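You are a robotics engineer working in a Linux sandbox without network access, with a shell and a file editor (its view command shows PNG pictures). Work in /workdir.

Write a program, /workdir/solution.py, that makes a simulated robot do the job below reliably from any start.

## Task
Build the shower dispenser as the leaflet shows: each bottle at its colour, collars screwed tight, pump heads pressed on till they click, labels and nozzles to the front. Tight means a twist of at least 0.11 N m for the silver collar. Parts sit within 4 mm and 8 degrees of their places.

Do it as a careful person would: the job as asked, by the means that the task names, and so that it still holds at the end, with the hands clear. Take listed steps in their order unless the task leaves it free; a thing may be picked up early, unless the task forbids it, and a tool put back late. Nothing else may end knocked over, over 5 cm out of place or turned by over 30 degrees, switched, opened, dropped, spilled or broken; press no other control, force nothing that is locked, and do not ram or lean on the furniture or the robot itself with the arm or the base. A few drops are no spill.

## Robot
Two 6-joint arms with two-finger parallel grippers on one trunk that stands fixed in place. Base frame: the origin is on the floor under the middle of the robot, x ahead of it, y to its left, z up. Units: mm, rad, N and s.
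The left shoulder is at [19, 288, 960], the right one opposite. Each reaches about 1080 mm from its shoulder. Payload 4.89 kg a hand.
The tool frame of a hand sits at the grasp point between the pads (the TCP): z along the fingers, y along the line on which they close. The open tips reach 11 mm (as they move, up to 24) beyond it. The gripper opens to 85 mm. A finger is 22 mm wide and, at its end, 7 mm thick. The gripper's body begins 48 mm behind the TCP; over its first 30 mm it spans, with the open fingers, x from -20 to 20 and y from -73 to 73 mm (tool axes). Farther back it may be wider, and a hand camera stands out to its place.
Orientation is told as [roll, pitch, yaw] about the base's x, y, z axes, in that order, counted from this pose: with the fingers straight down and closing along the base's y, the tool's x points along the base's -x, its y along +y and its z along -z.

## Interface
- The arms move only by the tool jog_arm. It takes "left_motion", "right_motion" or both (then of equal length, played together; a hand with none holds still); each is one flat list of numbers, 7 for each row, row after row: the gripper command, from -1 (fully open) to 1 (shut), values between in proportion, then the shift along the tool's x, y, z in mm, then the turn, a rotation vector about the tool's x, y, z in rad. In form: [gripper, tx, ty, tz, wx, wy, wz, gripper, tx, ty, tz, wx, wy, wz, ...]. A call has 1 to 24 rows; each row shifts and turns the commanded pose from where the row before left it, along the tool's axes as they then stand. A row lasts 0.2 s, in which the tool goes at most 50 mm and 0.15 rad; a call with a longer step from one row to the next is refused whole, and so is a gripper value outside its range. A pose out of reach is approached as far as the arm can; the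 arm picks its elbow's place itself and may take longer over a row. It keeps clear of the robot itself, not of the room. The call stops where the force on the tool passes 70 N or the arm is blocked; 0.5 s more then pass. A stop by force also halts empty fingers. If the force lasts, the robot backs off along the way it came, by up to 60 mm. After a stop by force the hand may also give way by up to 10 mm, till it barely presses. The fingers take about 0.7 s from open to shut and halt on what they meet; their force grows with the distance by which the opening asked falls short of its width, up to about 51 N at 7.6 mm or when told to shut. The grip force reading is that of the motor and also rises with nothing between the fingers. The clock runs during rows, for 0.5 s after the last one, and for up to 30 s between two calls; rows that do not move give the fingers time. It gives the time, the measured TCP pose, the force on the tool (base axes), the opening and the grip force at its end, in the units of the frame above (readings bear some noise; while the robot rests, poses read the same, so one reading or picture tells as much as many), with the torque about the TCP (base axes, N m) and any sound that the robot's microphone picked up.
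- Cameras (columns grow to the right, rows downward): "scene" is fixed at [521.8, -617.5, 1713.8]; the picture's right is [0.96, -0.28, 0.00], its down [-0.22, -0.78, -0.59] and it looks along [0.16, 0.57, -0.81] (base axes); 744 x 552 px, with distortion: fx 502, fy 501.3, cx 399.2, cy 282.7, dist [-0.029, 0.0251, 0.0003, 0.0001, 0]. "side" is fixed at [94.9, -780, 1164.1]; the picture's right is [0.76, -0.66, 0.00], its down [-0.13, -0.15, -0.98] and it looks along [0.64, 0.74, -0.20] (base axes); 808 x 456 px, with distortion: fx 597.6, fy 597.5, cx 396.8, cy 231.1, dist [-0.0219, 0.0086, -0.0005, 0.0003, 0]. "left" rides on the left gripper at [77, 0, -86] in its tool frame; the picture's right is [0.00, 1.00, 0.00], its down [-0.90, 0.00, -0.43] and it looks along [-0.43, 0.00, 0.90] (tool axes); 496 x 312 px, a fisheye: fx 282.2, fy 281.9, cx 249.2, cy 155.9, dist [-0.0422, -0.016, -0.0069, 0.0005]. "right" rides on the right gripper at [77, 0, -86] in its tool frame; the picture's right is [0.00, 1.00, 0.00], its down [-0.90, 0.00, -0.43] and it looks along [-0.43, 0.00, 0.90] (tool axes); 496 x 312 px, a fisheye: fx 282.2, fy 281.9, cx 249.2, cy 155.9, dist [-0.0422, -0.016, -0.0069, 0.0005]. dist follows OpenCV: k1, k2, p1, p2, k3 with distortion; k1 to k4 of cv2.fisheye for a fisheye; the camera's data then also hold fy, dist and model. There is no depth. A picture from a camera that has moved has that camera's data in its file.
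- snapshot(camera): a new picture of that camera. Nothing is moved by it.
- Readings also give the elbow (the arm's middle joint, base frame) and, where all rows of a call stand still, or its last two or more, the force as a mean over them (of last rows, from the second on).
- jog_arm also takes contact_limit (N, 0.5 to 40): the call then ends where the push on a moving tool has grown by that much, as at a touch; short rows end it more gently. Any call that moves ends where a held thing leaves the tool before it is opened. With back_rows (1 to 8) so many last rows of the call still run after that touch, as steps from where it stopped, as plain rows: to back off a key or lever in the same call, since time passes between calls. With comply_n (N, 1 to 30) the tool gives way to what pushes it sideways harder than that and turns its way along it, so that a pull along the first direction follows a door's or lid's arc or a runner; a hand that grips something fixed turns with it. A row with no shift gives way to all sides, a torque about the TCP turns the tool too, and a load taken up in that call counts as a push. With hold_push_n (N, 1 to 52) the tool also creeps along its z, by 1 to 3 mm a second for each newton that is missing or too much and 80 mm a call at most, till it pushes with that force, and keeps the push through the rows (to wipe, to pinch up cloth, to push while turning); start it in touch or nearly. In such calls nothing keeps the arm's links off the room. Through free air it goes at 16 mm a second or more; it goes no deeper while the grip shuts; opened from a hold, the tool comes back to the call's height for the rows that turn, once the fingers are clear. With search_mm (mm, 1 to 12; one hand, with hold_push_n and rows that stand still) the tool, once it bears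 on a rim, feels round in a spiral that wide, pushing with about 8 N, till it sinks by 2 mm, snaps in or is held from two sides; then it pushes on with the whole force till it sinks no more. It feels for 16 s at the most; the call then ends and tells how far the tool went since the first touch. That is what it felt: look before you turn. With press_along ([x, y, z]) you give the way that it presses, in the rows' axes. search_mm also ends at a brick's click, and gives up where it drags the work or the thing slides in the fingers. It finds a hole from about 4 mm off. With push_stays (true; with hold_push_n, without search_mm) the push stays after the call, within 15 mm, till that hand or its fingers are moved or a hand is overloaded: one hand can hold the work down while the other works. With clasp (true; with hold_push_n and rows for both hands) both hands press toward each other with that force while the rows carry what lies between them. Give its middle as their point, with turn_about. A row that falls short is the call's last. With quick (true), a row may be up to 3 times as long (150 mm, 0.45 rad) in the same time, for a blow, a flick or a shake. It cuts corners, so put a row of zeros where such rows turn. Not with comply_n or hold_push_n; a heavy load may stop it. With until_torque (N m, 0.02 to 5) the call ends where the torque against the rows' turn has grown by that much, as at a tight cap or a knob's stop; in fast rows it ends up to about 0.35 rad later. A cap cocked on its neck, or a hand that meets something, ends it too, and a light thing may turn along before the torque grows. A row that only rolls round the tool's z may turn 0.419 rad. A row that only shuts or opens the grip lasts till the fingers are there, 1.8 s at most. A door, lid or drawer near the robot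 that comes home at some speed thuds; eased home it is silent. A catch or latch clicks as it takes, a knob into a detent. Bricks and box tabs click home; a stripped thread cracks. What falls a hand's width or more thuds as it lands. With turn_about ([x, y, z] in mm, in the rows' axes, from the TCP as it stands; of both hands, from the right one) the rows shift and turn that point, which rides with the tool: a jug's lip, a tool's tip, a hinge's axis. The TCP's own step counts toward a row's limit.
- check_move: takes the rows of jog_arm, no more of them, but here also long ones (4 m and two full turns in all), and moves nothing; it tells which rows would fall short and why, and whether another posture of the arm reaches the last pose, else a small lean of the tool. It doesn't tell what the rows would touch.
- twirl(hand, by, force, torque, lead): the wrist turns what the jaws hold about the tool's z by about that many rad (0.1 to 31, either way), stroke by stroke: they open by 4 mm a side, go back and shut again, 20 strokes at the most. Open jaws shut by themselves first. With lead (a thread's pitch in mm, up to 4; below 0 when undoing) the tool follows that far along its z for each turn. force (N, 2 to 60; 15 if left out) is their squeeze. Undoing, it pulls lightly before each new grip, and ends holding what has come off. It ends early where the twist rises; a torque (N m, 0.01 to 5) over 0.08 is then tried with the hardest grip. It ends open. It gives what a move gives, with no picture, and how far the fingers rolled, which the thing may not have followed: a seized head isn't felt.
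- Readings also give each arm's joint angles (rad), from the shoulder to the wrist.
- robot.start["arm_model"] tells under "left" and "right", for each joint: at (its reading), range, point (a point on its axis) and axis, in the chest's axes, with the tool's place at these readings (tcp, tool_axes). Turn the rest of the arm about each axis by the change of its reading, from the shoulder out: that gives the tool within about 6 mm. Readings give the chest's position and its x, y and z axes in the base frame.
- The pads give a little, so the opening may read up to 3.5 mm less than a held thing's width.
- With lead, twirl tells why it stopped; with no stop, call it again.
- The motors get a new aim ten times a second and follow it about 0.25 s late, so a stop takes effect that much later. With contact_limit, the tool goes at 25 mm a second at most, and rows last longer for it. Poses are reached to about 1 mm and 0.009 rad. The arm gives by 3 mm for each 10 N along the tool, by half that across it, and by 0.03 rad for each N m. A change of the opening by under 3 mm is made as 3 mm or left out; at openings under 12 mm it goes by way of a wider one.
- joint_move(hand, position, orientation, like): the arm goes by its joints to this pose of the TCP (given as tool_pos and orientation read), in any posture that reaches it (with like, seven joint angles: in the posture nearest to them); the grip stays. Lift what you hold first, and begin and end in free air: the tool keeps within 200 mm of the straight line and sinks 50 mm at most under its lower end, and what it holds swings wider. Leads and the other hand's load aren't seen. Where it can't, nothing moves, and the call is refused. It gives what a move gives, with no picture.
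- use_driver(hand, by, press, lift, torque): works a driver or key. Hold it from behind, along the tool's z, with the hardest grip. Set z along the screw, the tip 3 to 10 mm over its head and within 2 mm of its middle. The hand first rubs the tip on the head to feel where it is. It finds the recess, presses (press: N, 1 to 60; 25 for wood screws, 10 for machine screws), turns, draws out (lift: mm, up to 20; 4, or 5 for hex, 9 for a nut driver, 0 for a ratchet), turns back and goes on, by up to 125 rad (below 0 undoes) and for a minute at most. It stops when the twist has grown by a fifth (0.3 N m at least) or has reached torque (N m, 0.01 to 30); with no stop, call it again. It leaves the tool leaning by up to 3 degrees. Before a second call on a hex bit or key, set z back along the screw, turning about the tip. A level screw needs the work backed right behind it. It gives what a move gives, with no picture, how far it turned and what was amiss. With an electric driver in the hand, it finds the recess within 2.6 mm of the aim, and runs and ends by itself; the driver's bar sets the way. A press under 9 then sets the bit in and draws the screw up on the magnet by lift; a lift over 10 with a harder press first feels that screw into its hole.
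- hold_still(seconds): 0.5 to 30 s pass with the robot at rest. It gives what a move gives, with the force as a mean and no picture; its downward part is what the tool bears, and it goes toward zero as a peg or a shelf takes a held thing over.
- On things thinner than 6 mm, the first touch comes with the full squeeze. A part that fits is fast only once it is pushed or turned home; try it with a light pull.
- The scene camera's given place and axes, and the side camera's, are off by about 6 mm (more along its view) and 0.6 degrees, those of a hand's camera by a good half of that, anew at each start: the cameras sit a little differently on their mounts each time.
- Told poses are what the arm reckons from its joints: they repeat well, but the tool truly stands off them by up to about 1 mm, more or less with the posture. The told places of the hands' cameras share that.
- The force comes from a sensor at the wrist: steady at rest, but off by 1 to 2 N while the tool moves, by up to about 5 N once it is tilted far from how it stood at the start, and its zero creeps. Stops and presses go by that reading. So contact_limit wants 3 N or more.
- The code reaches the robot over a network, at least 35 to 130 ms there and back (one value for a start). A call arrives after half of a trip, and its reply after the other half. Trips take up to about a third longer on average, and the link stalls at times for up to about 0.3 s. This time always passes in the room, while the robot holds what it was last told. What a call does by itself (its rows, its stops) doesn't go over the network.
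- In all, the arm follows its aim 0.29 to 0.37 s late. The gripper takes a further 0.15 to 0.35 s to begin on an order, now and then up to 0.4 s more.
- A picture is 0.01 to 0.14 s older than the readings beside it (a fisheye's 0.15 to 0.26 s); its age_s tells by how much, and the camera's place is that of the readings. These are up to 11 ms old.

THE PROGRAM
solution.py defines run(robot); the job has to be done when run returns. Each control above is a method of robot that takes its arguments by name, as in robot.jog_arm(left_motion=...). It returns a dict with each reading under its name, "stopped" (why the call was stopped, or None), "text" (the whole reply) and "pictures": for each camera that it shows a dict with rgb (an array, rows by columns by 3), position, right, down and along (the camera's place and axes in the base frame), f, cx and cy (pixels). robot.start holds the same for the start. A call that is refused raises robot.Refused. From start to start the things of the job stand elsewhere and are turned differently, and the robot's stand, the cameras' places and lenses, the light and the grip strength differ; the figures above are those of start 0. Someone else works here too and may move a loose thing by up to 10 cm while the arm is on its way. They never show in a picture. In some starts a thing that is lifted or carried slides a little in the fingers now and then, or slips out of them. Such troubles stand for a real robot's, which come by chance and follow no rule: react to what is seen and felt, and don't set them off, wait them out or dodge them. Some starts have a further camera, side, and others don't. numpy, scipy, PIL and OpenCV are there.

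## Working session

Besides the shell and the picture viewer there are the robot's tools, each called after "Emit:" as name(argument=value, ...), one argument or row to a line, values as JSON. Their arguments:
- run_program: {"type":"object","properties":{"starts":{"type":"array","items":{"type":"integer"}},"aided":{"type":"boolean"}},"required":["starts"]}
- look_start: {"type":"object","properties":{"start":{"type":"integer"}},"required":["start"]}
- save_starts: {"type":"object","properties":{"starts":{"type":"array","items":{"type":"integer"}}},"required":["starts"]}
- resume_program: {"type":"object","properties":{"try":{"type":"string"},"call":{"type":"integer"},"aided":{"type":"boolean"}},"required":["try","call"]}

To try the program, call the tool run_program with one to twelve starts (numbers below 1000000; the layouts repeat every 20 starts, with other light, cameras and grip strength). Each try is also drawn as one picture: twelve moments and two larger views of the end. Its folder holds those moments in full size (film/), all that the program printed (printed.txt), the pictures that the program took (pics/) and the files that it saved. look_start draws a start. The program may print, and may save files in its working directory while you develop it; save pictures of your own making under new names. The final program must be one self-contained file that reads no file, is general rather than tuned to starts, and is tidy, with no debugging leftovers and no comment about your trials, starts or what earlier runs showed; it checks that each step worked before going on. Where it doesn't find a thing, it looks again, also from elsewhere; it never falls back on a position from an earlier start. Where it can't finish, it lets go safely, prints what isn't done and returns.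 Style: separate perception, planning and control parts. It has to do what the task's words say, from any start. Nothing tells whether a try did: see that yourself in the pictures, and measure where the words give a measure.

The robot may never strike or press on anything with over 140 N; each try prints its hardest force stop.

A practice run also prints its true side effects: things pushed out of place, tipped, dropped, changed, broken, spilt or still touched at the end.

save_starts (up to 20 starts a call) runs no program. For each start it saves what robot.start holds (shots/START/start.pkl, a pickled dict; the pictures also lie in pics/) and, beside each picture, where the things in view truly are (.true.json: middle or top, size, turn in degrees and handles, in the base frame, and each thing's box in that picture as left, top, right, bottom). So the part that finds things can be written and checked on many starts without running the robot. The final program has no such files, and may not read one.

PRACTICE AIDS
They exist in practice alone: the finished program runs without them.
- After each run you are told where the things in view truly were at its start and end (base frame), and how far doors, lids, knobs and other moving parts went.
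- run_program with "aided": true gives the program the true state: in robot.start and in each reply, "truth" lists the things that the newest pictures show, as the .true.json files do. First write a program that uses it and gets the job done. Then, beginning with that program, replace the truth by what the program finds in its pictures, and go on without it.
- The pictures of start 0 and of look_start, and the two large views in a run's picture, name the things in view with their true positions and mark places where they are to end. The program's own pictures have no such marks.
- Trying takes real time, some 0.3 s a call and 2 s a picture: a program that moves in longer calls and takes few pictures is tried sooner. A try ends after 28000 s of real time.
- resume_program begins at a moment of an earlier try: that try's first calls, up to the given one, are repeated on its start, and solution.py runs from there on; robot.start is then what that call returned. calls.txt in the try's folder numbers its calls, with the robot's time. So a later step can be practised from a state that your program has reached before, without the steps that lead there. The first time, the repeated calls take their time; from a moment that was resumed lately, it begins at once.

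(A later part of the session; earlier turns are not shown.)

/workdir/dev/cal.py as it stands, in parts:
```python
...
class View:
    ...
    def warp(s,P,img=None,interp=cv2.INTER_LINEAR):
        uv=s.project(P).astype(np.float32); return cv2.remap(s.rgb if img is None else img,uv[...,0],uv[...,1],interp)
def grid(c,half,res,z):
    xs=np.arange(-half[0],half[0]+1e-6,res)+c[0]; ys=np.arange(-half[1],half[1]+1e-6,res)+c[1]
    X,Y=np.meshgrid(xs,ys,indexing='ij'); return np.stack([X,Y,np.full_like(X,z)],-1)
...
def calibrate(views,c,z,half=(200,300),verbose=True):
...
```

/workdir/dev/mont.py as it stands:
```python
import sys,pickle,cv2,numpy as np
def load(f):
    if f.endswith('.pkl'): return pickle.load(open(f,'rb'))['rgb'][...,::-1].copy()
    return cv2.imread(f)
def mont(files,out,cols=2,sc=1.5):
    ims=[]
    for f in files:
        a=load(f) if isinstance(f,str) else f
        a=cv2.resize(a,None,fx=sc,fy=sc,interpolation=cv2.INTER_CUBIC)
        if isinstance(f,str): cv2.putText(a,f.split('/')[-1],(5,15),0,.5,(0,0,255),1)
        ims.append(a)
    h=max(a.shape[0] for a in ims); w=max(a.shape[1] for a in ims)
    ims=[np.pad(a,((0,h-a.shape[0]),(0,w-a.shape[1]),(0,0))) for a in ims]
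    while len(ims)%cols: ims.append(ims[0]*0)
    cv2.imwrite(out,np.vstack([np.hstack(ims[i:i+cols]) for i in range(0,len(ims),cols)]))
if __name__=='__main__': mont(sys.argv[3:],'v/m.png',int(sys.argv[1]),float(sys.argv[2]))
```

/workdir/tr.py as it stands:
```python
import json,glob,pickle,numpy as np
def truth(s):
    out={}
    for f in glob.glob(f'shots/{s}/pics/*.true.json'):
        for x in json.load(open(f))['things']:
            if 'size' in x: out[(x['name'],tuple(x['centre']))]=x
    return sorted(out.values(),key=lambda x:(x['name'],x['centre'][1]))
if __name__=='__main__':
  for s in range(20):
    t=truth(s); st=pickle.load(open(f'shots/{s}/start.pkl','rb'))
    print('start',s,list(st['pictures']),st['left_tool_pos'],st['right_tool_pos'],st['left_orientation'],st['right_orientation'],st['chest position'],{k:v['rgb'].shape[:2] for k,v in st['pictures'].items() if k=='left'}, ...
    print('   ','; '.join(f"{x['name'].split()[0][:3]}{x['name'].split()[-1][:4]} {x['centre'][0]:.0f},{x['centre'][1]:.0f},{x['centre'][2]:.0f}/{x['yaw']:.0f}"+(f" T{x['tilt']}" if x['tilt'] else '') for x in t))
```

Emit:
run_program(
  starts=[22,29,34,38],
  aided=true,
)

```text
start 22: the program ran to its end; ended at 740 s after 455 calls; force stops 0; side effects: none; picture: runs/006_start22/film.png
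truly, at the start (base frame, mm): dispenser caddy middle [642.0, 84.0, 857.0], turned -92.0 degrees; green shampoo bottle middle [679.0, 279.0, 899.0], turned -84.0 degrees; white pump middle [705.0, -139.0, 906.0], turned -92.0 degrees; purple conditioner bottle middle [668.0, 456.0, 899.0], turned -40.0 degrees; white pump middle [702.0, -219.0, 906.0], turned -92.0 degrees; orange body wash bottle middle [670.0, 358.0, 899.0], turned -84.0 degrees; white pump middle [699.0, -299.0, 906.0], turned -92.0 degrees; black lock plate middle [580.0, 348.0, 857.0], turned -84.0 degrees; silver collar middle [648.0, -137.0, 855.0], turned -92.0 degrees; black pump head middle [588.0, -135.0, 856.0], turned -2.0 degrees; silver collar middle [645.0, -216.0, 855.0], turned -92.0 degrees; black pump head middle [592.0, -221.0, 856.0], turned -84.0 degrees; silver collar middle [642.0, -296.0, 855.0], turned -92.0 degrees; black pump head middle [582.0, -295.0, 856.0], turned -2.0 degrees; bottle board middle [630.0, 354.0, 846.0], turned -84.0 degrees; UV steriliser start button middle [794.0, 350.0, 868.0], slid to -0.0 (shut 0.0, open 2.0)
truly, at the end (base frame, mm): dispenser caddy middle [617.0, 64.0, 857.0], turned -91.0 degrees; green shampoo bottle middle [617.0, 124.0, 901.0], turned -93.0 degrees; white pump middle [618.0, 124.0, 921.0], turned -91.0 degrees; purple conditioner bottle middle [617.0, 63.0, 901.0], turned -91.0 degrees; white pump middle [616.0, 63.0, 921.0], turned -94.0 degrees; orange body wash bottle middle [616.0, 4.0, 901.0], turned -93.0 degrees; white pump middle [617.0, 4.0, 921.0], turned -110.0 degrees; black lock plate middle [617.0, 64.0, 935.0], turned -89.0 degrees; silver collar middle [617.0, 124.0, 950.0], turned -83.0 degrees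; black pump head middle [607.0, 124.0, 978.0], turned -91.0 degrees; silver collar middle [617.0, 63.0, 950.0], turned -81.0 degrees; black pump head middle [605.0, 64.0, 978.0], turned -91.0 degrees; silver collar middle [616.0, 4.0, 950.0], turned -81.0 degrees; black pump head middle [606.0, 4.0, 978.0], turned -90.0 degrees; shower dispenser leaflet middle [859.0, 34.0, 971.0], turned -90.0 degrees; pump board middle [640.0, -216.0, 878.0], turned -92.0 degrees
truly, parts that move: UV steriliser start button slides from 0 (shut) to 2 (open) mm: -0 at the start, -0 to -0 on the way, -0 at the end; make-up drawer slides from 0 (shut) to 360 (open) mm: 0 at the start, 0 to 0 on the way, 0 at the end; UV steriliser lid turns from 0 (shut) to 105 (open) degrees: -0 at the start, -0 to -0 on the way, -0 at the end; wax pot's bail turns from 0 (shut) to 180 (open) degrees: -0 at the start, -0 to -0 on the way, -0 at the end; steamer nozzle turns from 0 (shut) to 30 (open) degrees: -0 at the start, -0 to -0 on the way, -0 at the end; nail drawer slides from 0 (shut) to 360 (open) mm: 0 at the start, 0 to 0 on the way, 0 at the end
caddy tcp 867.8 ([615.0, 64.0, 857.0], -90.0, 0)
green tcp 932.3 ([614.0, 123.0, 901.0], -90.0, 0)
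orange tcp 932.1 ([616.0, 4.0, 901.0], -90.0, 0)
purple tcp 932.4 ([615.0, 64.0, 901.0], -90.0, 0)
plate tcp 955.6 ([615.0, 64.0, 935.0], -90.0, 0)
white pump tcp 983.5 ([616.0, 124.0, 921.0], -92.0, 0)
white pump tcp 983.2 ([615.0, 64.0, 921.0], -93.0, 0)
white pump tcp 982.9 ([615.0, 4.0, 921.0], -93.0, 0)
  screw 18.6 975.3 966.2 [-0.1 -0.3 -0.2] [ 0.03 -0.06 -0.01] None stopped in row 7 (right hand): the torque grew by the amount
  tw [0.01, -0.01, 0.01, 0.0, 0.02, 0.12] None
collar tcp 966.1 ([617.0, 124.0, 950.0], -84.0, 0)
  screw 18.6 975.5 968.3 [-0.2 -0.3  0.4] [ 0.07 -0.06 -0.16] None stopped in row 7 (right hand): the torque grew by the amount
  tw [0.01, -0.01, 0.0, 0.0, -0.01, 0.01] None
collar tcp 968.2 ([616.0, 64.0, 950.0], -84.0, 0)
  screw 18.56 975.2 966.8 [ 0.1 -0.1  0.7] [ 0.1  -0.02 -0.13] None stopped in row 5 (right hand): the torque grew by the amount
  tw [0.0, -0.01, 0.0, 0.0, 0.0, 0.02] None
collar tcp 966.7 ([616.0, 4.0, 950.0], -81.0, 0)
  press 1003.6 [(1000.0, 20.9), (999.2, 24.3), (995.0, 21.3)] snap
head tcp 995.0 ([607.0, 124.0, 978.0], -91.0, 1)
  press 1002.7 [(999.8, 16.1), (999.3, 20.5), (994.6, 18.7)] snap
head tcp 994.6 ([605.0, 64.0, 978.0], -91.0, 0)
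  press 1004.2 [(1000.4, 22.3), (999.6, 26.8), (995.0, 22.9)] snap
head tcp 995.0 ([606.0, 4.0, 978.0], -90.0, 0)

start 29: the program ran to its end; ended at 85 s after 73 calls; force stops 0; side effects: none; picture: runs/006_start29/film.png
truly, at the start (base frame, mm): dispenser caddy middle [688.0, -22.0, 857.0], turned 16.0 degrees; green shampoo bottle middle [733.0, 172.0, 899.0], turned -91.0 degrees; white pump middle [744.0, -190.0, 906.0], turned -86.0 degrees; purple conditioner bottle middle [725.0, 316.0, 899.0], turned 107.0 degrees; white pump middle [750.0, -270.0, 906.0], turned -86.0 degrees; orange body wash bottle middle [748.0, 245.0, 899.0], turned 114.0 degrees; white pump middle [756.0, -349.0, 906.0], turned -86.0 degrees; black lock plate middle [643.0, 253.0, 857.0], turned -91.0 degrees; silver collar middle [687.0, -194.0, 855.0], turned -86.0 degrees; black pump head middle [627.0, -200.0, 856.0], turned 4.0 degrees; silver collar middle [693.0, -274.0, 855.0], turned -86.0 degrees; black pump head middle [633.0, -279.0, 856.0], turned 4.0 degrees; silver collar middle [699.0, -354.0, 855.0], turned -86.0 degrees; black pump head middle [639.0, -359.0, 856.0], turned 4.0 degrees; wax pot's bail middle [875.0, -480.0, 899.0], turned to -0.0 degrees (shut 0.0, open 180.0); pump board middle [688.0, -274.0, 878.0], turned -86.0 degrees
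truly, at the end (base frame, mm): dispenser caddy middle [688.0, -22.0, 857.0], turned 16.0 degrees; green shampoo bottle middle [733.0, 172.0, 899.0], turned -91.0 degrees; white pump middle [744.0, -190.0, 906.0], turned -86.0 degrees; purple conditioner bottle middle [725.0, 316.0, 899.0], turned 107.0 degrees; white pump middle [750.0, -270.0, 906.0], turned -86.0 degrees; orange body wash bottle middle [748.0, 245.0, 899.0], turned 114.0 degrees; white pump middle [756.0, -349.0, 906.0], turned -86.0 degrees; black lock plate middle [643.0, 253.0, 857.0], turned -91.0 degrees; silver collar middle [687.0, -194.0, 855.0], turned -86.0 degrees; black pump head middle [627.0, -200.0, 856.0], turned 4.0 degrees; silver collar middle [693.0, -274.0, 855.0], turned -86.0 degrees; black pump head middle [633.0, -279.0, 856.0], turned 4.0 degrees; silver collar middle [699.0, -354.0, 855.0], turned -86.0 degrees; black pump head middle [639.0, -359.0, 856.0], turned 4.0 degrees; shower dispenser leaflet middle [909.0, -66.0, 971.0], turned -90.0 degrees; pump board middle [688.0, -274.0, 878.0], turned -86.0 degrees
truly, parts that move: wax pot's bail turns from 0 (shut) to 180 (open) degrees: -0 at the start, -0 to -0 on the way, -0 at the end; UV steriliser start button slides from 0 (shut) to 2 (open) mm: -0 at the start, -0 to -0 on the way, -0 at the end
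SLIP lift caddy [  0.5  -1.6 119.7 169.5   0.    0. ] [  0.5  -2.9 115.7 169.5   0.    0. ] None None t 57.3
 lost ([688.0, -22.0, 857.0], 0)
SLIP lift caddy [  1.2  -4.6 107.6 170.2   0.    0. ] [  1.   -5.5 103.8 170.2   0.    0. ] None None t 66.2
 lost ([688.0, -22.0, 857.0], 0)
SLIP lift caddy [  1.8  -7.3  96.9 170.7   0.    0. ] [  1.8  -7.4  94.  170.7   0.    0. ] None None t 75.6
 lost ([688.0, -22.0, 857.0], 0)
SLIP lift caddy [  1.6  -8.7  89.3 170.7   0.    0. ] [  1.5  -9.   86.3 170.7   0.    0. ] None None t 85.0
 lost ([688.0, -22.0, 857.0], 0)
ABORT pick

start 34: the program ran to its end; ended at 761 s after 495 calls; force stops 0; side effects: none; picture: runs/006_start34/film.png
truly, at the start (base frame, mm): dispenser caddy middle [684.0, -26.0, 857.0], turned 47.0 degrees; green shampoo bottle middle [724.0, 190.0, 899.0], turned -94.0 degrees; white pump middle [754.0, -227.0, 906.0], turned -93.0 degrees; purple conditioner bottle middle [718.0, 364.0, 899.0], turned 59.0 degrees; white pump middle [749.0, -307.0, 906.0], turned -93.0 degrees; orange body wash bottle middle [729.0, 270.0, 899.0], turned -94.0 degrees; white pump middle [744.0, -387.0, 906.0], turned -93.0 degrees; black lock plate middle [639.0, 276.0, 857.0], turned -94.0 degrees; silver collar middle [697.0, -223.0, 855.0], turned -93.0 degrees; black pump head middle [634.0, -219.0, 856.0], turned -165.0 degrees; silver collar middle [692.0, -303.0, 855.0], turned -93.0 degrees; black pump head middle [618.0, -287.0, 856.0], turned 176.0 degrees; silver collar middle [688.0, -383.0, 855.0], turned -93.0 degrees; black pump head middle [622.0, -377.0, 856.0], turned -141.0 degrees; bottle board middle [689.0, 273.0, 846.0], turned -94.0 degrees; pump board middle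 [687.0, -303.0, 878.0], turned -93.0 degrees
truly, at the end (base frame, mm): dispenser caddy middle [667.0, -16.0, 857.0], turned -91.0 degrees; green shampoo bottle middle [668.0, 44.0, 901.0], turned -93.0 degrees; white pump middle [667.0, 44.0, 921.0], turned -95.0 degrees; purple conditioner bottle middle [668.0, -16.0, 901.0], turned -93.0 degrees; white pump middle [668.0, -16.0, 921.0], turned -98.0 degrees; orange body wash bottle middle [667.0, -76.0, 901.0], turned -94.0 degrees; white pump middle [667.0, -75.0, 921.0], turned -107.0 degrees; black lock plate middle [668.0, -15.0, 935.0], turned -90.0 degrees; silver collar middle [668.0, 44.0, 950.0], turned -87.0 degrees; black pump head middle [587.0, -114.0, 848.0], turned 126.0 degrees; silver collar middle [668.0, -16.0, 950.0], turned -91.0 degrees; black pump head middle [656.0, 44.0, 978.0], turned -92.0 degrees; silver collar middle [667.0, -76.0, 950.0], turned -85.0 degrees; black pump head middle [655.0, -75.0, 978.0], turned -90.0 degrees; shower dispenser leaflet middle [909.0, -66.0, 971.0], turned -90.0 degrees; pump board middle [690.0, -303.0, 878.0], turned -94.0 degrees
truly, parts that move: UV steriliser start button slides from 0 (shut) to 2 (open) mm: -0 at the start, -0 to -0 on the way, -0 at the end; make-up drawer slides from 0 (shut) to 360 (open) mm: 0 at the start, 0 to 0 on the way, 0 at the end; UV steriliser lid turns from 0 (shut) to 105 (open) degrees: -0 at the start, -0 to -0 on the way, -0 at the end; wax pot's bail turns from 0 (shut) to 180 (open) degrees: -0 at the start, -0 to -0 on the way, -0 at the end; steamer nozzle turns from 0 (shut) to 30 (open) degrees: -0 at the start, -0 to -0 on the way, -0 at the end; nail drawer slides from 0 (shut) to 360 (open)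 mm: 0 at the start, 0 to 0 on the way, 0 at the end
caddy tcp 869.3 ([667.0, -16.0, 857.0], -91.0, 0)
green tcp 931.7 ([668.0, 43.0, 901.0], -91.0, 0)
orange tcp 932.2 ([666.0, -75.0, 901.0], -91.0, 0)
purple tcp 932.7 ([667.0, -17.0, 901.0], -91.0, 0)
plate tcp 955.4 ([667.0, -15.0, 935.0], -91.0, 0)
white pump tcp 983.3 ([668.0, 45.0, 921.0], -94.0, 0)
white pump tcp 982.9 ([667.0, -16.0, 921.0], -94.0, 0)
SLIP carry white pump [ -0.    0.7  62.1 -93.8   1.   12. ] [   0.3    0.7   62.4 -104.9    1.    11.6] (None, None) None None t 262.6
white pump tcp 983.3 ([666.0, -76.0, 921.0], -105.0, 0)
  screw 18.66 974.7 963.9 [-0.1  0.2  0.7] [-0.1  -0.03 -0.19] None stopped in row 8 (right hand): the torque grew by the amount
  tw [-0.01, -0.02, 0.0, -0.01, -0.01, 0.01] None
collar tcp 963.9 ([668.0, 44.0, 950.0], -87.0, 0)
SLIP carry collar [ -0.1   0.3  17.2 -93.2   0.   32. ] [  -0.4    0.3   16.7 -100.2    0.    31.6] (None, None) None None t 408.1
  screw 18.61 974.9 965.8 [0.1 0.9 0.3] [-0.04 -0.09 -0.15] None stopped in row 6 (right hand): the torque grew by the amount
  tw [0.0, 0.0, -0.01, 0.0, 0.0, 0.06] None
collar tcp 965.7 ([667.0, -16.0, 950.0], -92.0, 0)
  screw 18.6 975.3 964.7 [0.6 0.4 0.1] [ 0.   -0.02 -0.15] None stopped in row 7 (right hand): the torque grew by the amount
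  tw [0.01, 0.0, 0.0, -0.01, 0.02, 0.02] None
collar tcp 964.7 ([666.0, -76.0, 950.0], -85.0, 0)
SLIP lift head [ 11.4  -0.8  17.3 -89.    0.   22.8] [ -63.4  -12.3  133.  -122.   154.     0. ] stopped in row 5 (right hand): the held thing left the tool; the commanded pose is now the measured one None t 640.6
 lost ([618.0, -287.0, 856.0], 0)
MOVED on descent head [618.0, -287.0, 856.0] 176.0 -> [616.0, -286.0, 856.0] -177.0 t 648.9
MOVED on descent head [616.0, -286.0, 856.0] -177.0 -> [612.0, -287.0, 856.0] -177.0 t 657.3
  press 1009.6 [(1008.4, 14.1), (1007.7, 18.7), (1003.6, 17.8)] snap
head tcp 1003.6 ([656.0, 44.0, 978.0], -92.0, 2)
MOVED on way head [618.0, -287.0, 856.0] 176.0 -> [650.0, -293.0, 856.0] 178.0 t 691.1
  press 1004.1 [(1001.7, 41.3), (1001.6, 45.8), (1001.4, 51.3)] None
head tcp 1001.3 ([656.0, 45.0, 978.0], -92.0, 1)
MOVED on way head [622.0, -377.0, 856.0] -141.0 -> [625.0, -376.0, 856.0] -142.0 t 729.6
  press 1003.3 [(1000.2, 18.1), (999.6, 21.0), (995.1, 18.9)] snap
head tcp 995.1 ([655.0, -75.0, 978.0], -90.0, 0)

start 38: the program ran to its end; ended at 738 s after 456 calls; force stops 0; side effects: none; picture: runs/006_start38/film.png
truly, at the start (base frame, mm): dispenser caddy middle [755.0, 138.0, 857.0], turned -81.0 degrees; green shampoo bottle middle [773.0, 315.0, 899.0], turned -92.0 degrees; white pump middle [790.0, -61.0, 906.0], turned -85.0 degrees; purple conditioner bottle middle [796.0, 473.0, 899.0], turned 150.0 degrees; white pump middle [797.0, -141.0, 906.0], turned -85.0 degrees; orange body wash bottle middle [775.0, 395.0, 899.0], turned -92.0 degrees; white pump middle [804.0, -220.0, 906.0], turned -85.0 degrees; black lock plate middle [686.0, 398.0, 857.0], turned -92.0 degrees; silver collar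 middle [733.0, -66.0, 855.0], turned -85.0 degrees; black pump head middle [678.0, -65.0, 856.0], turned -60.0 degrees; silver collar middle [740.0, -146.0, 855.0], turned -85.0 degrees; black pump head middle [681.0, -152.0, 856.0], turned 5.0 degrees; silver collar middle [748.0, -225.0, 855.0], turned -85.0 degrees; black pump head middle [693.0, -241.0, 856.0], turned -105.0 degrees; pump board middle [735.0, -146.0, 878.0], turned -85.0 degrees
truly, at the end (base frame, mm): dispenser caddy middle [651.0, 129.0, 857.0], turned -90.0 degrees; green shampoo bottle middle [651.0, 189.0, 901.0], turned -93.0 degrees; white pump middle [651.0, 189.0, 921.0], turned -84.0 degrees; purple conditioner bottle middle [651.0, 128.0, 901.0], turned -91.0 degrees; white pump middle [651.0, 128.0, 921.0], turned -86.0 degrees; orange body wash bottle middle [651.0, 69.0, 901.0], turned -92.0 degrees; white pump middle [652.0, 69.0, 921.0], turned -86.0 degrees; black lock plate middle [652.0, 129.0, 935.0], turned -90.0 degrees; silver collar middle [651.0, 189.0, 950.0], turned -75.0 degrees; black pump head middle [639.0, 189.0, 978.0], turned -89.0 degrees; silver collar middle [651.0, 128.0, 950.0], turned -73.0 degrees; black pump head middle [640.0, 128.0, 978.0], turned -88.0 degrees; silver collar middle [651.0, 69.0, 950.0], turned -73.0 degrees; black pump head middle [641.0, 69.0, 978.0], turned -90.0 degrees; bottle board middle [736.0, 396.0, 846.0], turned -92.0 degrees; pump board middle [735.0, -146.0, 878.0], turned -85.0 degrees
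truly, parts that move: UV steriliser start button slides from 0 (shut) to 2 (open) mm: -0 at the start, -0 to -0 on the way, -0 at the end; make-up drawer slides from 0 (shut) to 360 (open) mm: 0 at the start, 0 to 0 on the way, 0 at the end; UV steriliser lid turns from 0 (shut) to 105 (open) degrees: -0 at the start, -0 to -0 on the way, -0 at the end; wax pot's bail turns from 0 (shut) to 180 (open) degrees: -0 at the start, -0 to -0 on the way, -0 at the end; steamer nozzle turns from 0 (shut) to 30 (open) degrees: -0 at the start, -0 to -0 on the way, -0 at the end; nail drawer slides from 0 (shut) to 360 (open) mm: 0 at the start, 0 to 0 on the way, 0 at the end
caddy tcp 868.5 ([651.0, 129.0, 857.0], -90.0, 0)
green tcp 931.9 ([650.0, 188.0, 901.0], -90.0, 0)
orange tcp 932.5 ([651.0, 69.0, 901.0], -90.0, 0)
SLIP carry purple [  -0.6    0.    30.8 -179.9    0.    45.1] [ -0.5  -0.3  30.3 179.8   0.   45.1] (None, None) None None t 148.7
purple tcp 931.8 ([651.0, 130.0, 901.0], -90.0, 0)
plate tcp 955.5 ([651.0, 130.0, 935.0], -90.0, 0)
white pump tcp 983.6 ([651.0, 188.0, 921.0], -84.0, 0)
white pump tcp 982.6 ([651.0, 129.0, 921.0], -85.0, 0)
white pump tcp 982.9 ([651.0, 68.0, 921.0], -84.0, 0)
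  screw 18.58 975.3 967.4 [0.1 0.5 0. ] [-0.02  0.05 -0.16] None stopped in row 8 (right hand): the torque grew by the amount
  tw [0.01, 0.01, 0.01, 0.0, 0.0, 0.03] None
collar tcp 967.3 ([650.0, 189.0, 950.0], -75.0, 0)
  screw 18.59 975.7 967.3 [-0.3  0.7  1.1] [ 0.06  0.18 -0.18] None stopped in row 7 (right hand): the torque grew by the amount
  tw [-0.04, -0.02, 0.01, 0.0, 0.01, 0.07] None
collar tcp 967.3 ([651.0, 128.0, 950.0], -74.0, 0)
  screw 18.58 975.4 966.7 [ 0.8 -0.9  0.2] [0.05 0.11 0.  ] None stopped in row 6 (right hand): the torque grew by the amount
  tw [-0.01, 0.01, 0.01, 0.09, 0.1, 0.11] None
collar tcp 966.7 ([651.0, 68.0, 950.0], -73.0, 0)
  press 1003.3 [(1000.6, 16.0), (999.6, 19.6), (995.5, 18.2)] snap
head tcp 995.5 ([639.0, 189.0, 978.0], -89.0, 0)
  press 1003.3 [(999.8, 20.4), (998.9, 24.0), (994.8, 21.9)] snap
head tcp 994.7 ([640.0, 128.0, 978.0], -88.0, 0)
  press 1003.1 [(999.6, 20.5), (998.8, 24.9), (994.2, 21.3)] snap
head tcp 994.2 ([641.0, 69.0, 978.0], -90.0, 0)
```

```bash
cd /workdir; ls runs
```

```text
002_start18
003_start3
004_start0
005_start0
006_start22
006_start29
006_start34
006_start38
```

```bash
cd /workdir
r=runs/006_start34; ls $r/*.pkl | tail -32 | xargs -n1 basename | tr '\n' ' '; python3 dev/mont.py 3 1.05 $(ls $r/*.pkl | grep -A8 -m1 -E '1[0-9][0-9]_head_look|09[0-9]_head_look')
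```

```text
103_head_look.pkl 104_head_open.pkl 105_head_look.pkl 106_head_open.pkl 107_head_look.pkl 108_head_open.pkl 109_head_grip.pkl 110_head_lift.pkl 111_target.pkl 112_stem.pkl 113_head_hover.pkl 114_head_done.pkl 115_head_look.pkl 116_head_look.pkl 117_head_open.pkl 118_head_grip.pkl 119_head_lift.pkl 120_target.pkl 121_stem.pkl 122_head_hover.pkl 123_head_done.pkl 124_head_look.pkl 125_head_look.pkl 126_head_open.pkl 127_head_grip.pkl 128_head_lift.pkl 129_target.pkl 130_stem.pkl 131_head_hover.pkl 132_head_done.pkl 133_end.pkl 134_end.pkl 
```

View /workdir/v/m.png

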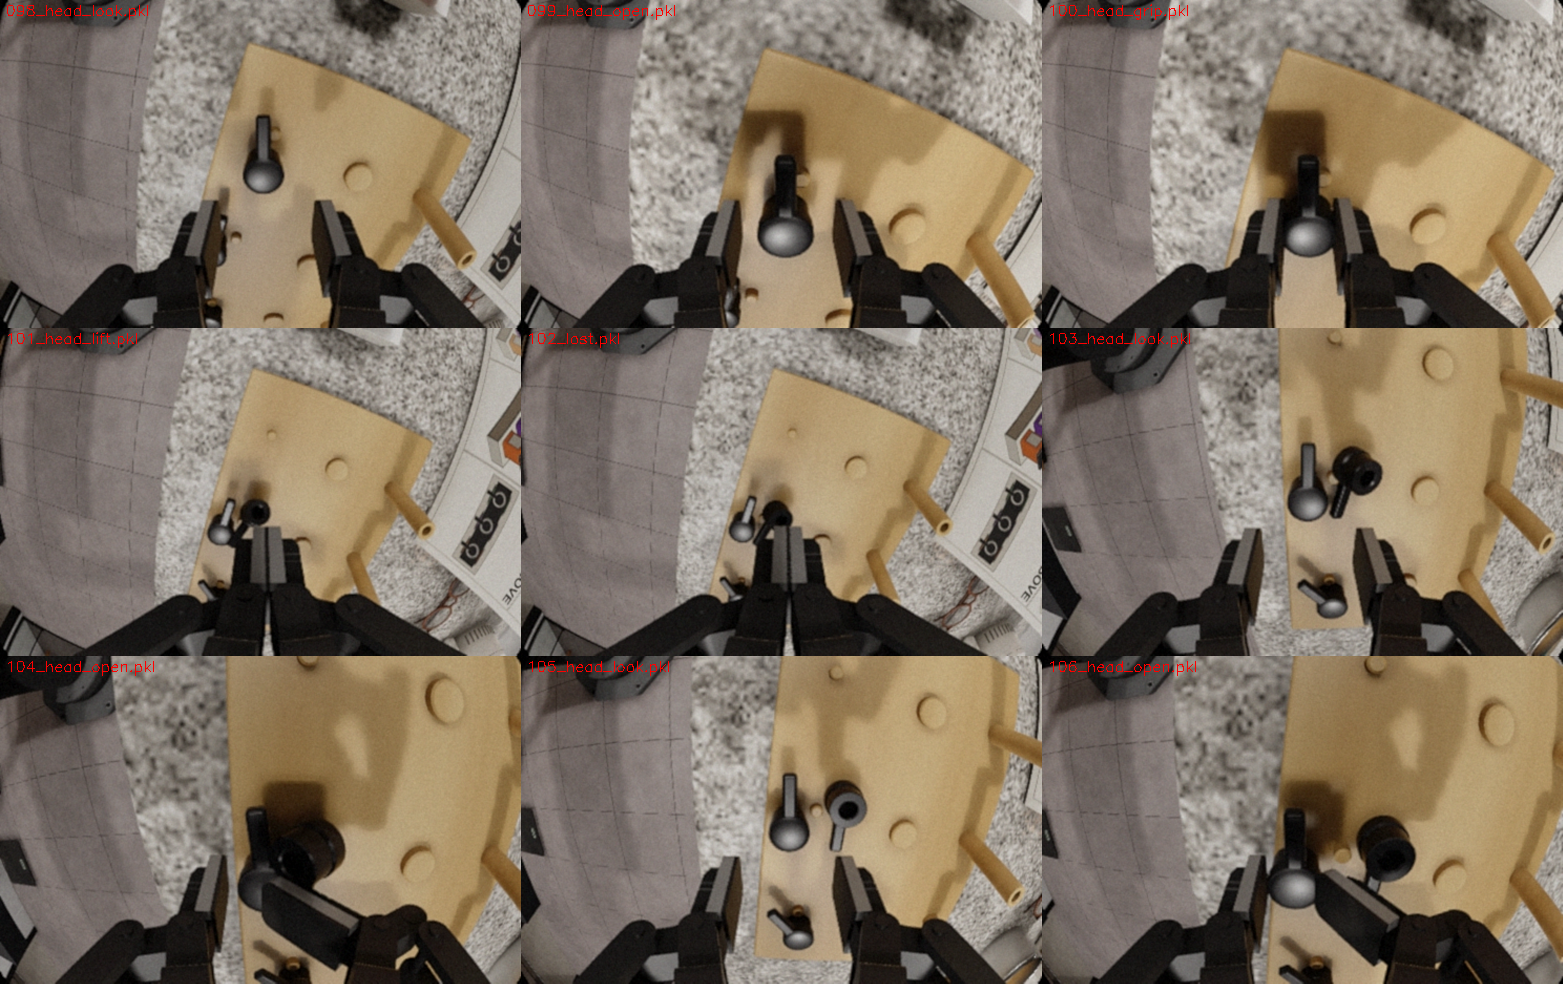

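```bash
cd /workdir
cat > /tmp/a.py <<'E'
import pickle,glob,numpy as np,sys,time
sys.path.insert(0,'dev'); from cal import *
np.set_printoptions(precision=4,suppress=True,linewidth=200)
for run in('006_start22','006_start34','006_start38','006_start29'):
  P=[pickle.load(open(f,'rb')) for f in sorted(glob.glob(f'runs/{run}/*_cal.pkl')+glob.glob(f'runs/{run}/*_survey.pkl'))]
  for side in('left','right'):
   for ut in(0,1):
    Q=[p for p in P if p['side']==side]
    t=time.time(); V=[View(p,use_tool=ut) for p in Q]
    x,M,r=calibrate(V,Q[1]['tcp'],838,half=(180,200),verbose=False); print(run,side,ut,len(M),x,np.median(np.abs(r)).round(3),round(time.time()-t,1), (Q[1]['R'].T@(V[1].p-Q[1]['tcp'])).round(1))
E
python3 /tmp/a.py;  r=runs/006_start34; python3 dev/mont.py 3 1.05 $r/00[1-6]*.pkl $r/*caddy_front.pkl $r/*bottles.pkl $r/*pboard.pkl $r/134*.pkl
```

```text
006_start22 left 0 381 [ -2.345    1.1253  -6.5517   0.0004   0.0011   0.0008 839.2207] 0.159 1.0 [ 78.5  -2.6 -92.3]
006_start22 left 1 375 [ -1.8798   0.158   -6.0285  -0.0027   0.0005  -0.0012 838.3391] 0.092 1.0 [ 79.4  -1.9 -91.5]
006_start22 right 0 338 [  0.6461  -1.7893  -2.0117  -0.0027  -0.0057  -0.0024 838.1352] 0.191 0.9 [ 80.6   0.4 -87.1]
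006_start22 right 1 343 [  0.7051  -1.4528  -2.8978  -0.0043  -0.0057  -0.0032 838.9752] 0.144 1.0 [ 79.6   0.7 -88. ]
006_start34 left 0 352 [ -0.3179  -3.3014   2.2756  -0.007   -0.0055  -0.0072 838.459 ] 0.169 0.9 [ 79.2  -0.2 -82.5]
006_start34 left 1 358 [ -0.2361  -3.2715   1.8362  -0.0079  -0.0057  -0.0081 837.9303] 0.156 0.9 [ 79.2  -0.2 -82.9]
006_start34 right 0 375 [ -0.8233   0.0557   3.3107   0.0005  -0.005    0.0014 837.6174] 0.17 0.9 [ 75.8  -0.1 -82.9]
006_start34 right 1 375 [ -1.0306   0.208    3.0889  -0.0015  -0.0041   0.0009 837.9714] 0.211 0.9 [ 75.5  -1.  -83.3]
006_start38 left 0 265 [  0.9676   1.4866   0.235   -0.0055   0.005    0.006  838.237 ] 0.13 0.9 [ 75.    0.6 -86.2]
006_start38 left 1 263 [  0.935    1.4903   0.4025  -0.0074   0.0049   0.0074 838.5342] 0.147 0.9 [ 75.5   0.9 -86.3]
006_start38 right 0 227 [ -3.2796   2.8463  -4.3592  -0.0045   0.0005  -0.0027 839.1714] 0.275 0.8 [ 76.9  -2.8 -90.8]
006_start38 right 1 223 [ -3.3869   3.1699  -4.3065  -0.0047   0.0008  -0.0037 839.3245] 0.22 0.9 [ 76.   -3.4 -91.3]
006_start29 left 0 287 [  1.8275  -0.2139   5.075   -0.0017   0.0003   0.004  837.8767] 0.155 0.9 [ 75.2   2.  -81.3]
006_start29 left 1 288 [  1.6525  -0.4806   5.2093  -0.0039   0.0008   0.0042 838.0461] 0.252 0.9 [ 75.2   1.7 -81.1]
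006_start29 right 0 288 [ -1.9754   2.9224  -4.033   -0.0019  -0.0073  -0.0007 837.1301] 0.14 0.9 [ 74.9  -1.6 -90.7]
006_start29 right 1 293 [ -1.5112   3.0826  -3.6093  -0.0029  -0.009   -0.0009 837.5883] 0.211 0.9 [ 75.8  -1.5 -90.6]
```

View /workdir/v/m.png

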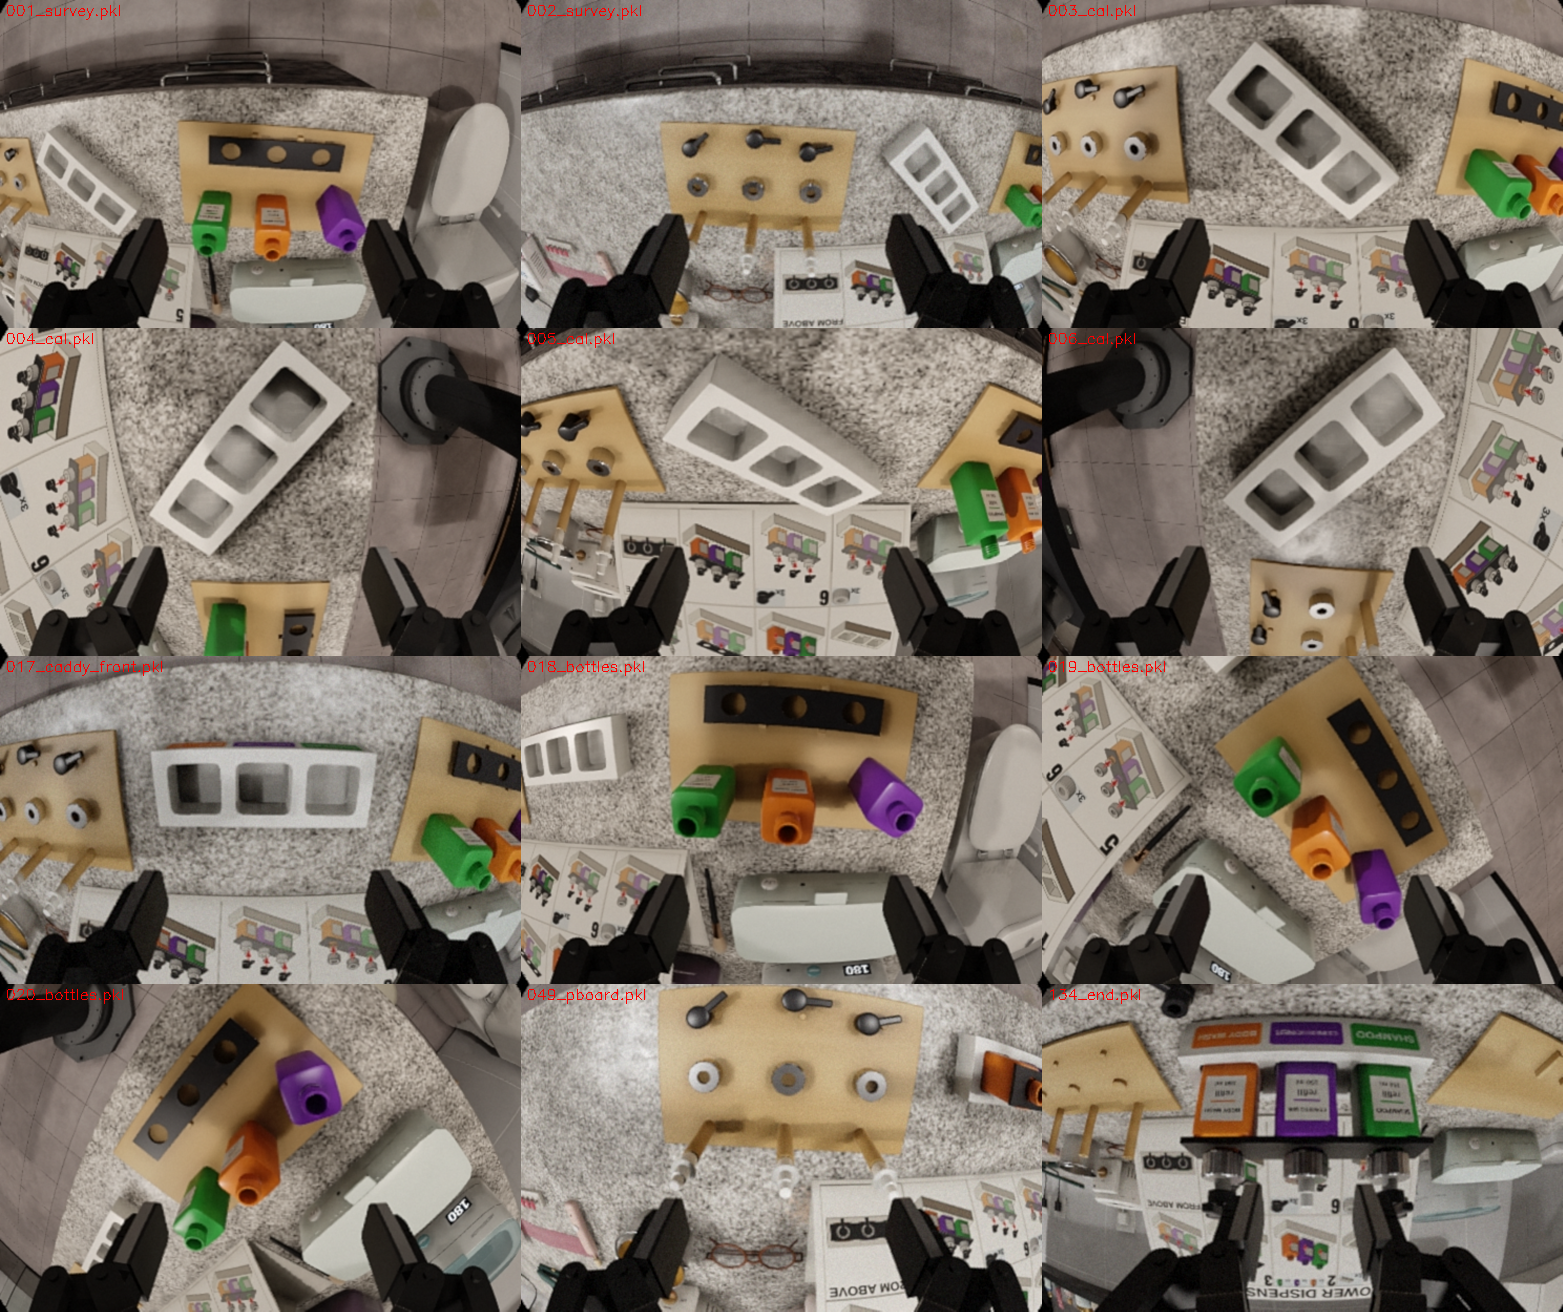

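```bash
cd /workdir; cat > /tmp/a.py <<'E'
import pickle,glob,numpy as np,sys,time
sys.path.insert(0,'dev'); from cal import *
np.set_printoptions(precision=2,suppress=True,linewidth=200)
a=np.arctan2(.4296,.9031); M=np.array([[0,1,0],[-np.cos(a),0,-np.sin(a)],[-np.sin(a),0,np.cos(a)]]).T
for run in('006_start22','006_start34','006_start38'):
  P=[(f,pickle.load(open(f,'rb'))) for f in sorted(glob.glob(f'runs/{run}/*.pkl'))]
  for side in('left','right'):
    g={}; e=[]
    for f,p in P:
        if p['side']!=side: continue
        R=np.array([p['right'],p['down'],p['along']]).T@M.T; t=p['position']-R@[77,0,-86]
        y=int(round(np.degrees(np.arctan2(-R[1,0],-R[0,0]))/90))*90
        g.setdefault(y,[]).append(np.r_[t-p['tcp'],1000*Rot.from_matrix(R@p['R'].T).as_rotvec()])
        if '_grip' in f or '_lift' in f or '_hover' in f:
            xs=[x for x in p['truth'] if 'size' in x and 'board' not in x['name']]; x=min(xs,key=lambda x:np.linalg.norm(np.array(x['centre'])[:2]-p['tcp'][:2])+.1*abs(x['centre'][2]+30-p['tcp'][2]))
            if 'pump' not in f and p['w']>3: e.append([(R.T@(np.array(x['centre'])-t))[1],(p['R'].T@(np.array(x['centre'])-p['tcp']))[1],y])
    e=np.array(e)
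    print(run,side)
    for y,v in g.items(): print('   ',y,len(v),np.mean(v,0),np.std(v,0), 'held y (cam,tool):',np.median(e[e[:,2]==y,:2],0) if (e[:,2]==y).any() else '')
E
python3 /tmp/a.py
```

```text
006_start22 left
    0 8 [ 0.75 -0.26  0.26 -0.55 -2.55  0.2 ] [0.14 0.17 0.16 0.29 0.45 0.52] held y (cam,tool): [-0.21  0.12]
    90 2 [ 0.4  -0.04  0.27 -0.68 -2.32  0.71] [0.24 0.01 0.12 0.02 0.63 0.63] held y (cam,tool): 
    -90 26 [ 0.47 -0.49  0.2  -1.65 -2.    0.55] [0.15 0.17 0.15 0.72 0.42 0.76] held y (cam,tool): [-0.16  0.28]
006_start22 right
    0 68 [-0.58 -0.29  0.03 -1.04 -2.42  0.51] [0.21 0.16 0.15 0.6  0.53 0.51] held y (cam,tool): [ 0.05 -0.25]
    90 12 [-0.82  0.07 -0.25 -0.04 -1.52  0.58] [0.22 0.16 0.15 0.81 0.7  0.64] held y (cam,tool): [-0.89 -0.23]
    -90 7 [-0.69 -0.56 -0.08 -1.57 -1.55  0.33] [0.2  0.16 0.07 0.44 0.59 0.18] held y (cam,tool): [0.97 0.36]
006_start34 left
    0 4 [ 0.05 -0.24  0.36  0.59 -2.72  1.15] [0.09 0.24 0.1  0.83 0.39 0.4 ] held y (cam,tool): 
    90 5 [ 0.04  0.04  0.36  2.22 -2.22  1.35] [0.27 0.13 0.15 0.66 0.52 0.77] held y (cam,tool): [ 0.18 -0.29]
    -90 27 [ 0.09 -0.42  0.02  0.26 -1.46  1.39] [0.13 0.16 0.17 0.76 0.85 0.63] held y (cam,tool): [-0.01  0.11]
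006_start34 right
    0 64 [ 0.    1.03  0.04  0.92 -2.18  0.96] [0.13 0.14 0.17 0.59 0.59 0.66] held y (cam,tool): [-0.99  0.03]
    90 6 [-0.31  1.21 -0.08  1.78 -1.37  1.22] [0.1  0.11 0.06 0.71 0.54 0.56] held y (cam,tool): [-0.46 -0.18]
    -90 28 [-0.17  0.69 -0.2   0.04 -1.08  1.19] [0.16 0.17 0.17 0.63 0.87 0.58] held y (cam,tool): [ 0.01 -0.33]
006_start38 left
    0 8 [ 0.35 -0.46  0.16 -0.11 -1.37 -0.11] [0.22 0.1  0.15 0.54 0.32 0.8 ] held y (cam,tool): [0.28 0.08]
    90 5 [ 0.14 -0.16  0.1   0.99 -0.55  0.34] [0.09 0.11 0.1  0.51 0.79 0.52] held y (cam,tool): [-0.28 -0.26]
    -90 23 [ 0.2  -0.61  0.25 -0.73  0.04  0.41] [0.19 0.19 0.19 0.57 0.61 0.58] held y (cam,tool): [-0.53 -0.36]
006_start38 right
    0 72 [-0.61  0.56 -0.11 -0.14 -1.08  0.25] [0.14 0.15 0.18 0.59 0.66 0.54] held y (cam,tool): [-1.18 -0.68]
    90 8 [-0.92  0.88 -0.08  0.8  -0.03  0.55] [0.15 0.14 0.11 0.45 0.47 0.6 ] held y (cam,tool): [-0.14  0.54]
    -90 7 [-0.85  0.17 -0.3  -1.35 -0.58  0.31] [0.15 0.15 0.2  0.76 1.23 0.29] held y (cam,tool): [ 0.61 -0.22]
```

```bash
cd /workdir
cat > /tmp/a.py <<'E'
import pickle,glob,numpy as np,sys,time
sys.path.insert(0,'dev'); from cal import *
np.set_printoptions(precision=2,suppress=True,linewidth=200)
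mL=np.array([-1.8798,0.158,-6.0285,-0.0027,0.0005,-0.0012]); mR=np.array([0.7051,-1.4528,-2.8978,-0.0043,-0.0057,-0.0032])
def top(tag,name,z,h,res,k=0):
    f=sorted(glob.glob(f'runs/006_start22/*_{tag}.pkl'))[k]; p=pickle.load(open(f,'rb')); v=View(p,mL if p['side']=='left' else mR,True)
    x=min([x for x in p['truth'] if name in x['name'] and 'size' in x and 'board' not in x['name']],key=lambda x:np.linalg.norm(np.array(x['centre'][:2])-p['tcp'][:2])); a=np.radians(x['yaw'])
    Y,X=np.meshgrid(np.arange(h[1],-h[1],-res),np.arange(-h[0],h[0],res),indexing='ij')
    P=np.stack([x['centre'][0]+X*np.cos(a)-Y*np.sin(a),x['centre'][1]+X*np.sin(a)+Y*np.cos(a),np.full_like(X,z)],-1)
    im=v.warp(P,interp=cv2.INTER_CUBIC)[...,::-1].copy(); st=10 if h[0]>50 else 5
    for y in range(-h[1]//st*st+st,h[1],st): r=int((h[1]-y)/res); cv2.line(im,(0,r),(10,r),(0,0,255)); cv2.putText(im,str(y),(12,r+4),0,.35,(0,0,255))
    for y in range(-h[0]//st*st+st,h[0],st): c=int((y+h[0])/res); cv2.line(im,(c,0),(c,10),(0,0,255)); cv2.putText(im,str(y),(c-8,22),0,.35,(0,0,255))
    return im
A=top('caddy_look','caddy',876,(105,42),.15); B=top('plate_look','plate',860,(105,25),.15)
C=np.hstack([top('collar_look','collar',864,(28,28),.16),top('head_look','head',865,(28,28),.16),top('green_look','green',931,(28,28),.16),top('green_look','green',952,(28,28),.16)])
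cv2.imwrite('v/m.png',np.vstack([A,B,C]))
# colours
import tr
S={}
for s in range(20):
    st=pickle.load(open(f'shots/{s}/start.pkl','rb')); T=tr.truth(s); v=View(st['pictures']['left'])
    g=lambda n:np.array([x for x in T if n in x['name']][0]['centre'])
    pl=g('plate'); col=lambda P:np.median(v.warp(P).reshape(-1,3),0)
    w=col(grid(pl+[-55,-60,0],(8,60),2,838)); 
    S.setdefault('white',[]).append(w); w=w/w.mean()
    S.setdefault('tan',[]).append(col(grid(pl+[35,0,0],(5,80),2,846))/w)
    for n in('green','orange','purple'): S.setdefault(n,[]).append(col(grid(g(n),(15,15),2,925))/w)
for n,c in S.items():
    c=np.array(c); print(n,np.percentile(c.sum(1)/3,[0,50,100]),(c/c.sum(1)[:,None]).min(0),np.median(c/c.sum(1)[:,None],0),(c/c.sum(1)[:,None]).max(0))
E
python3 /tmp/a.py
```

```text
white [ 63.   171.33 202.33] [0.33 0.33 0.29] [0.34 0.33 0.33] [0.38 0.34 0.34]
tan [139.44 157.41 184.53] [0.36 0.34 0.26] [0.38 0.35 0.27] [0.4  0.35 0.29]
green [ 62.02  90.3  121.35] [0.18 0.35 0.24] [0.2  0.55 0.26] [0.31 0.58 0.34]
orange [ 41.31 115.22 145.26] [0.33 0.32 0.1 ] [0.52 0.35 0.13] [0.57 0.36 0.34]
purple [ 29.96 104.28 133.46] [0.32 0.15 0.31] [0.35 0.17 0.48] [0.36 0.34 0.52]
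```

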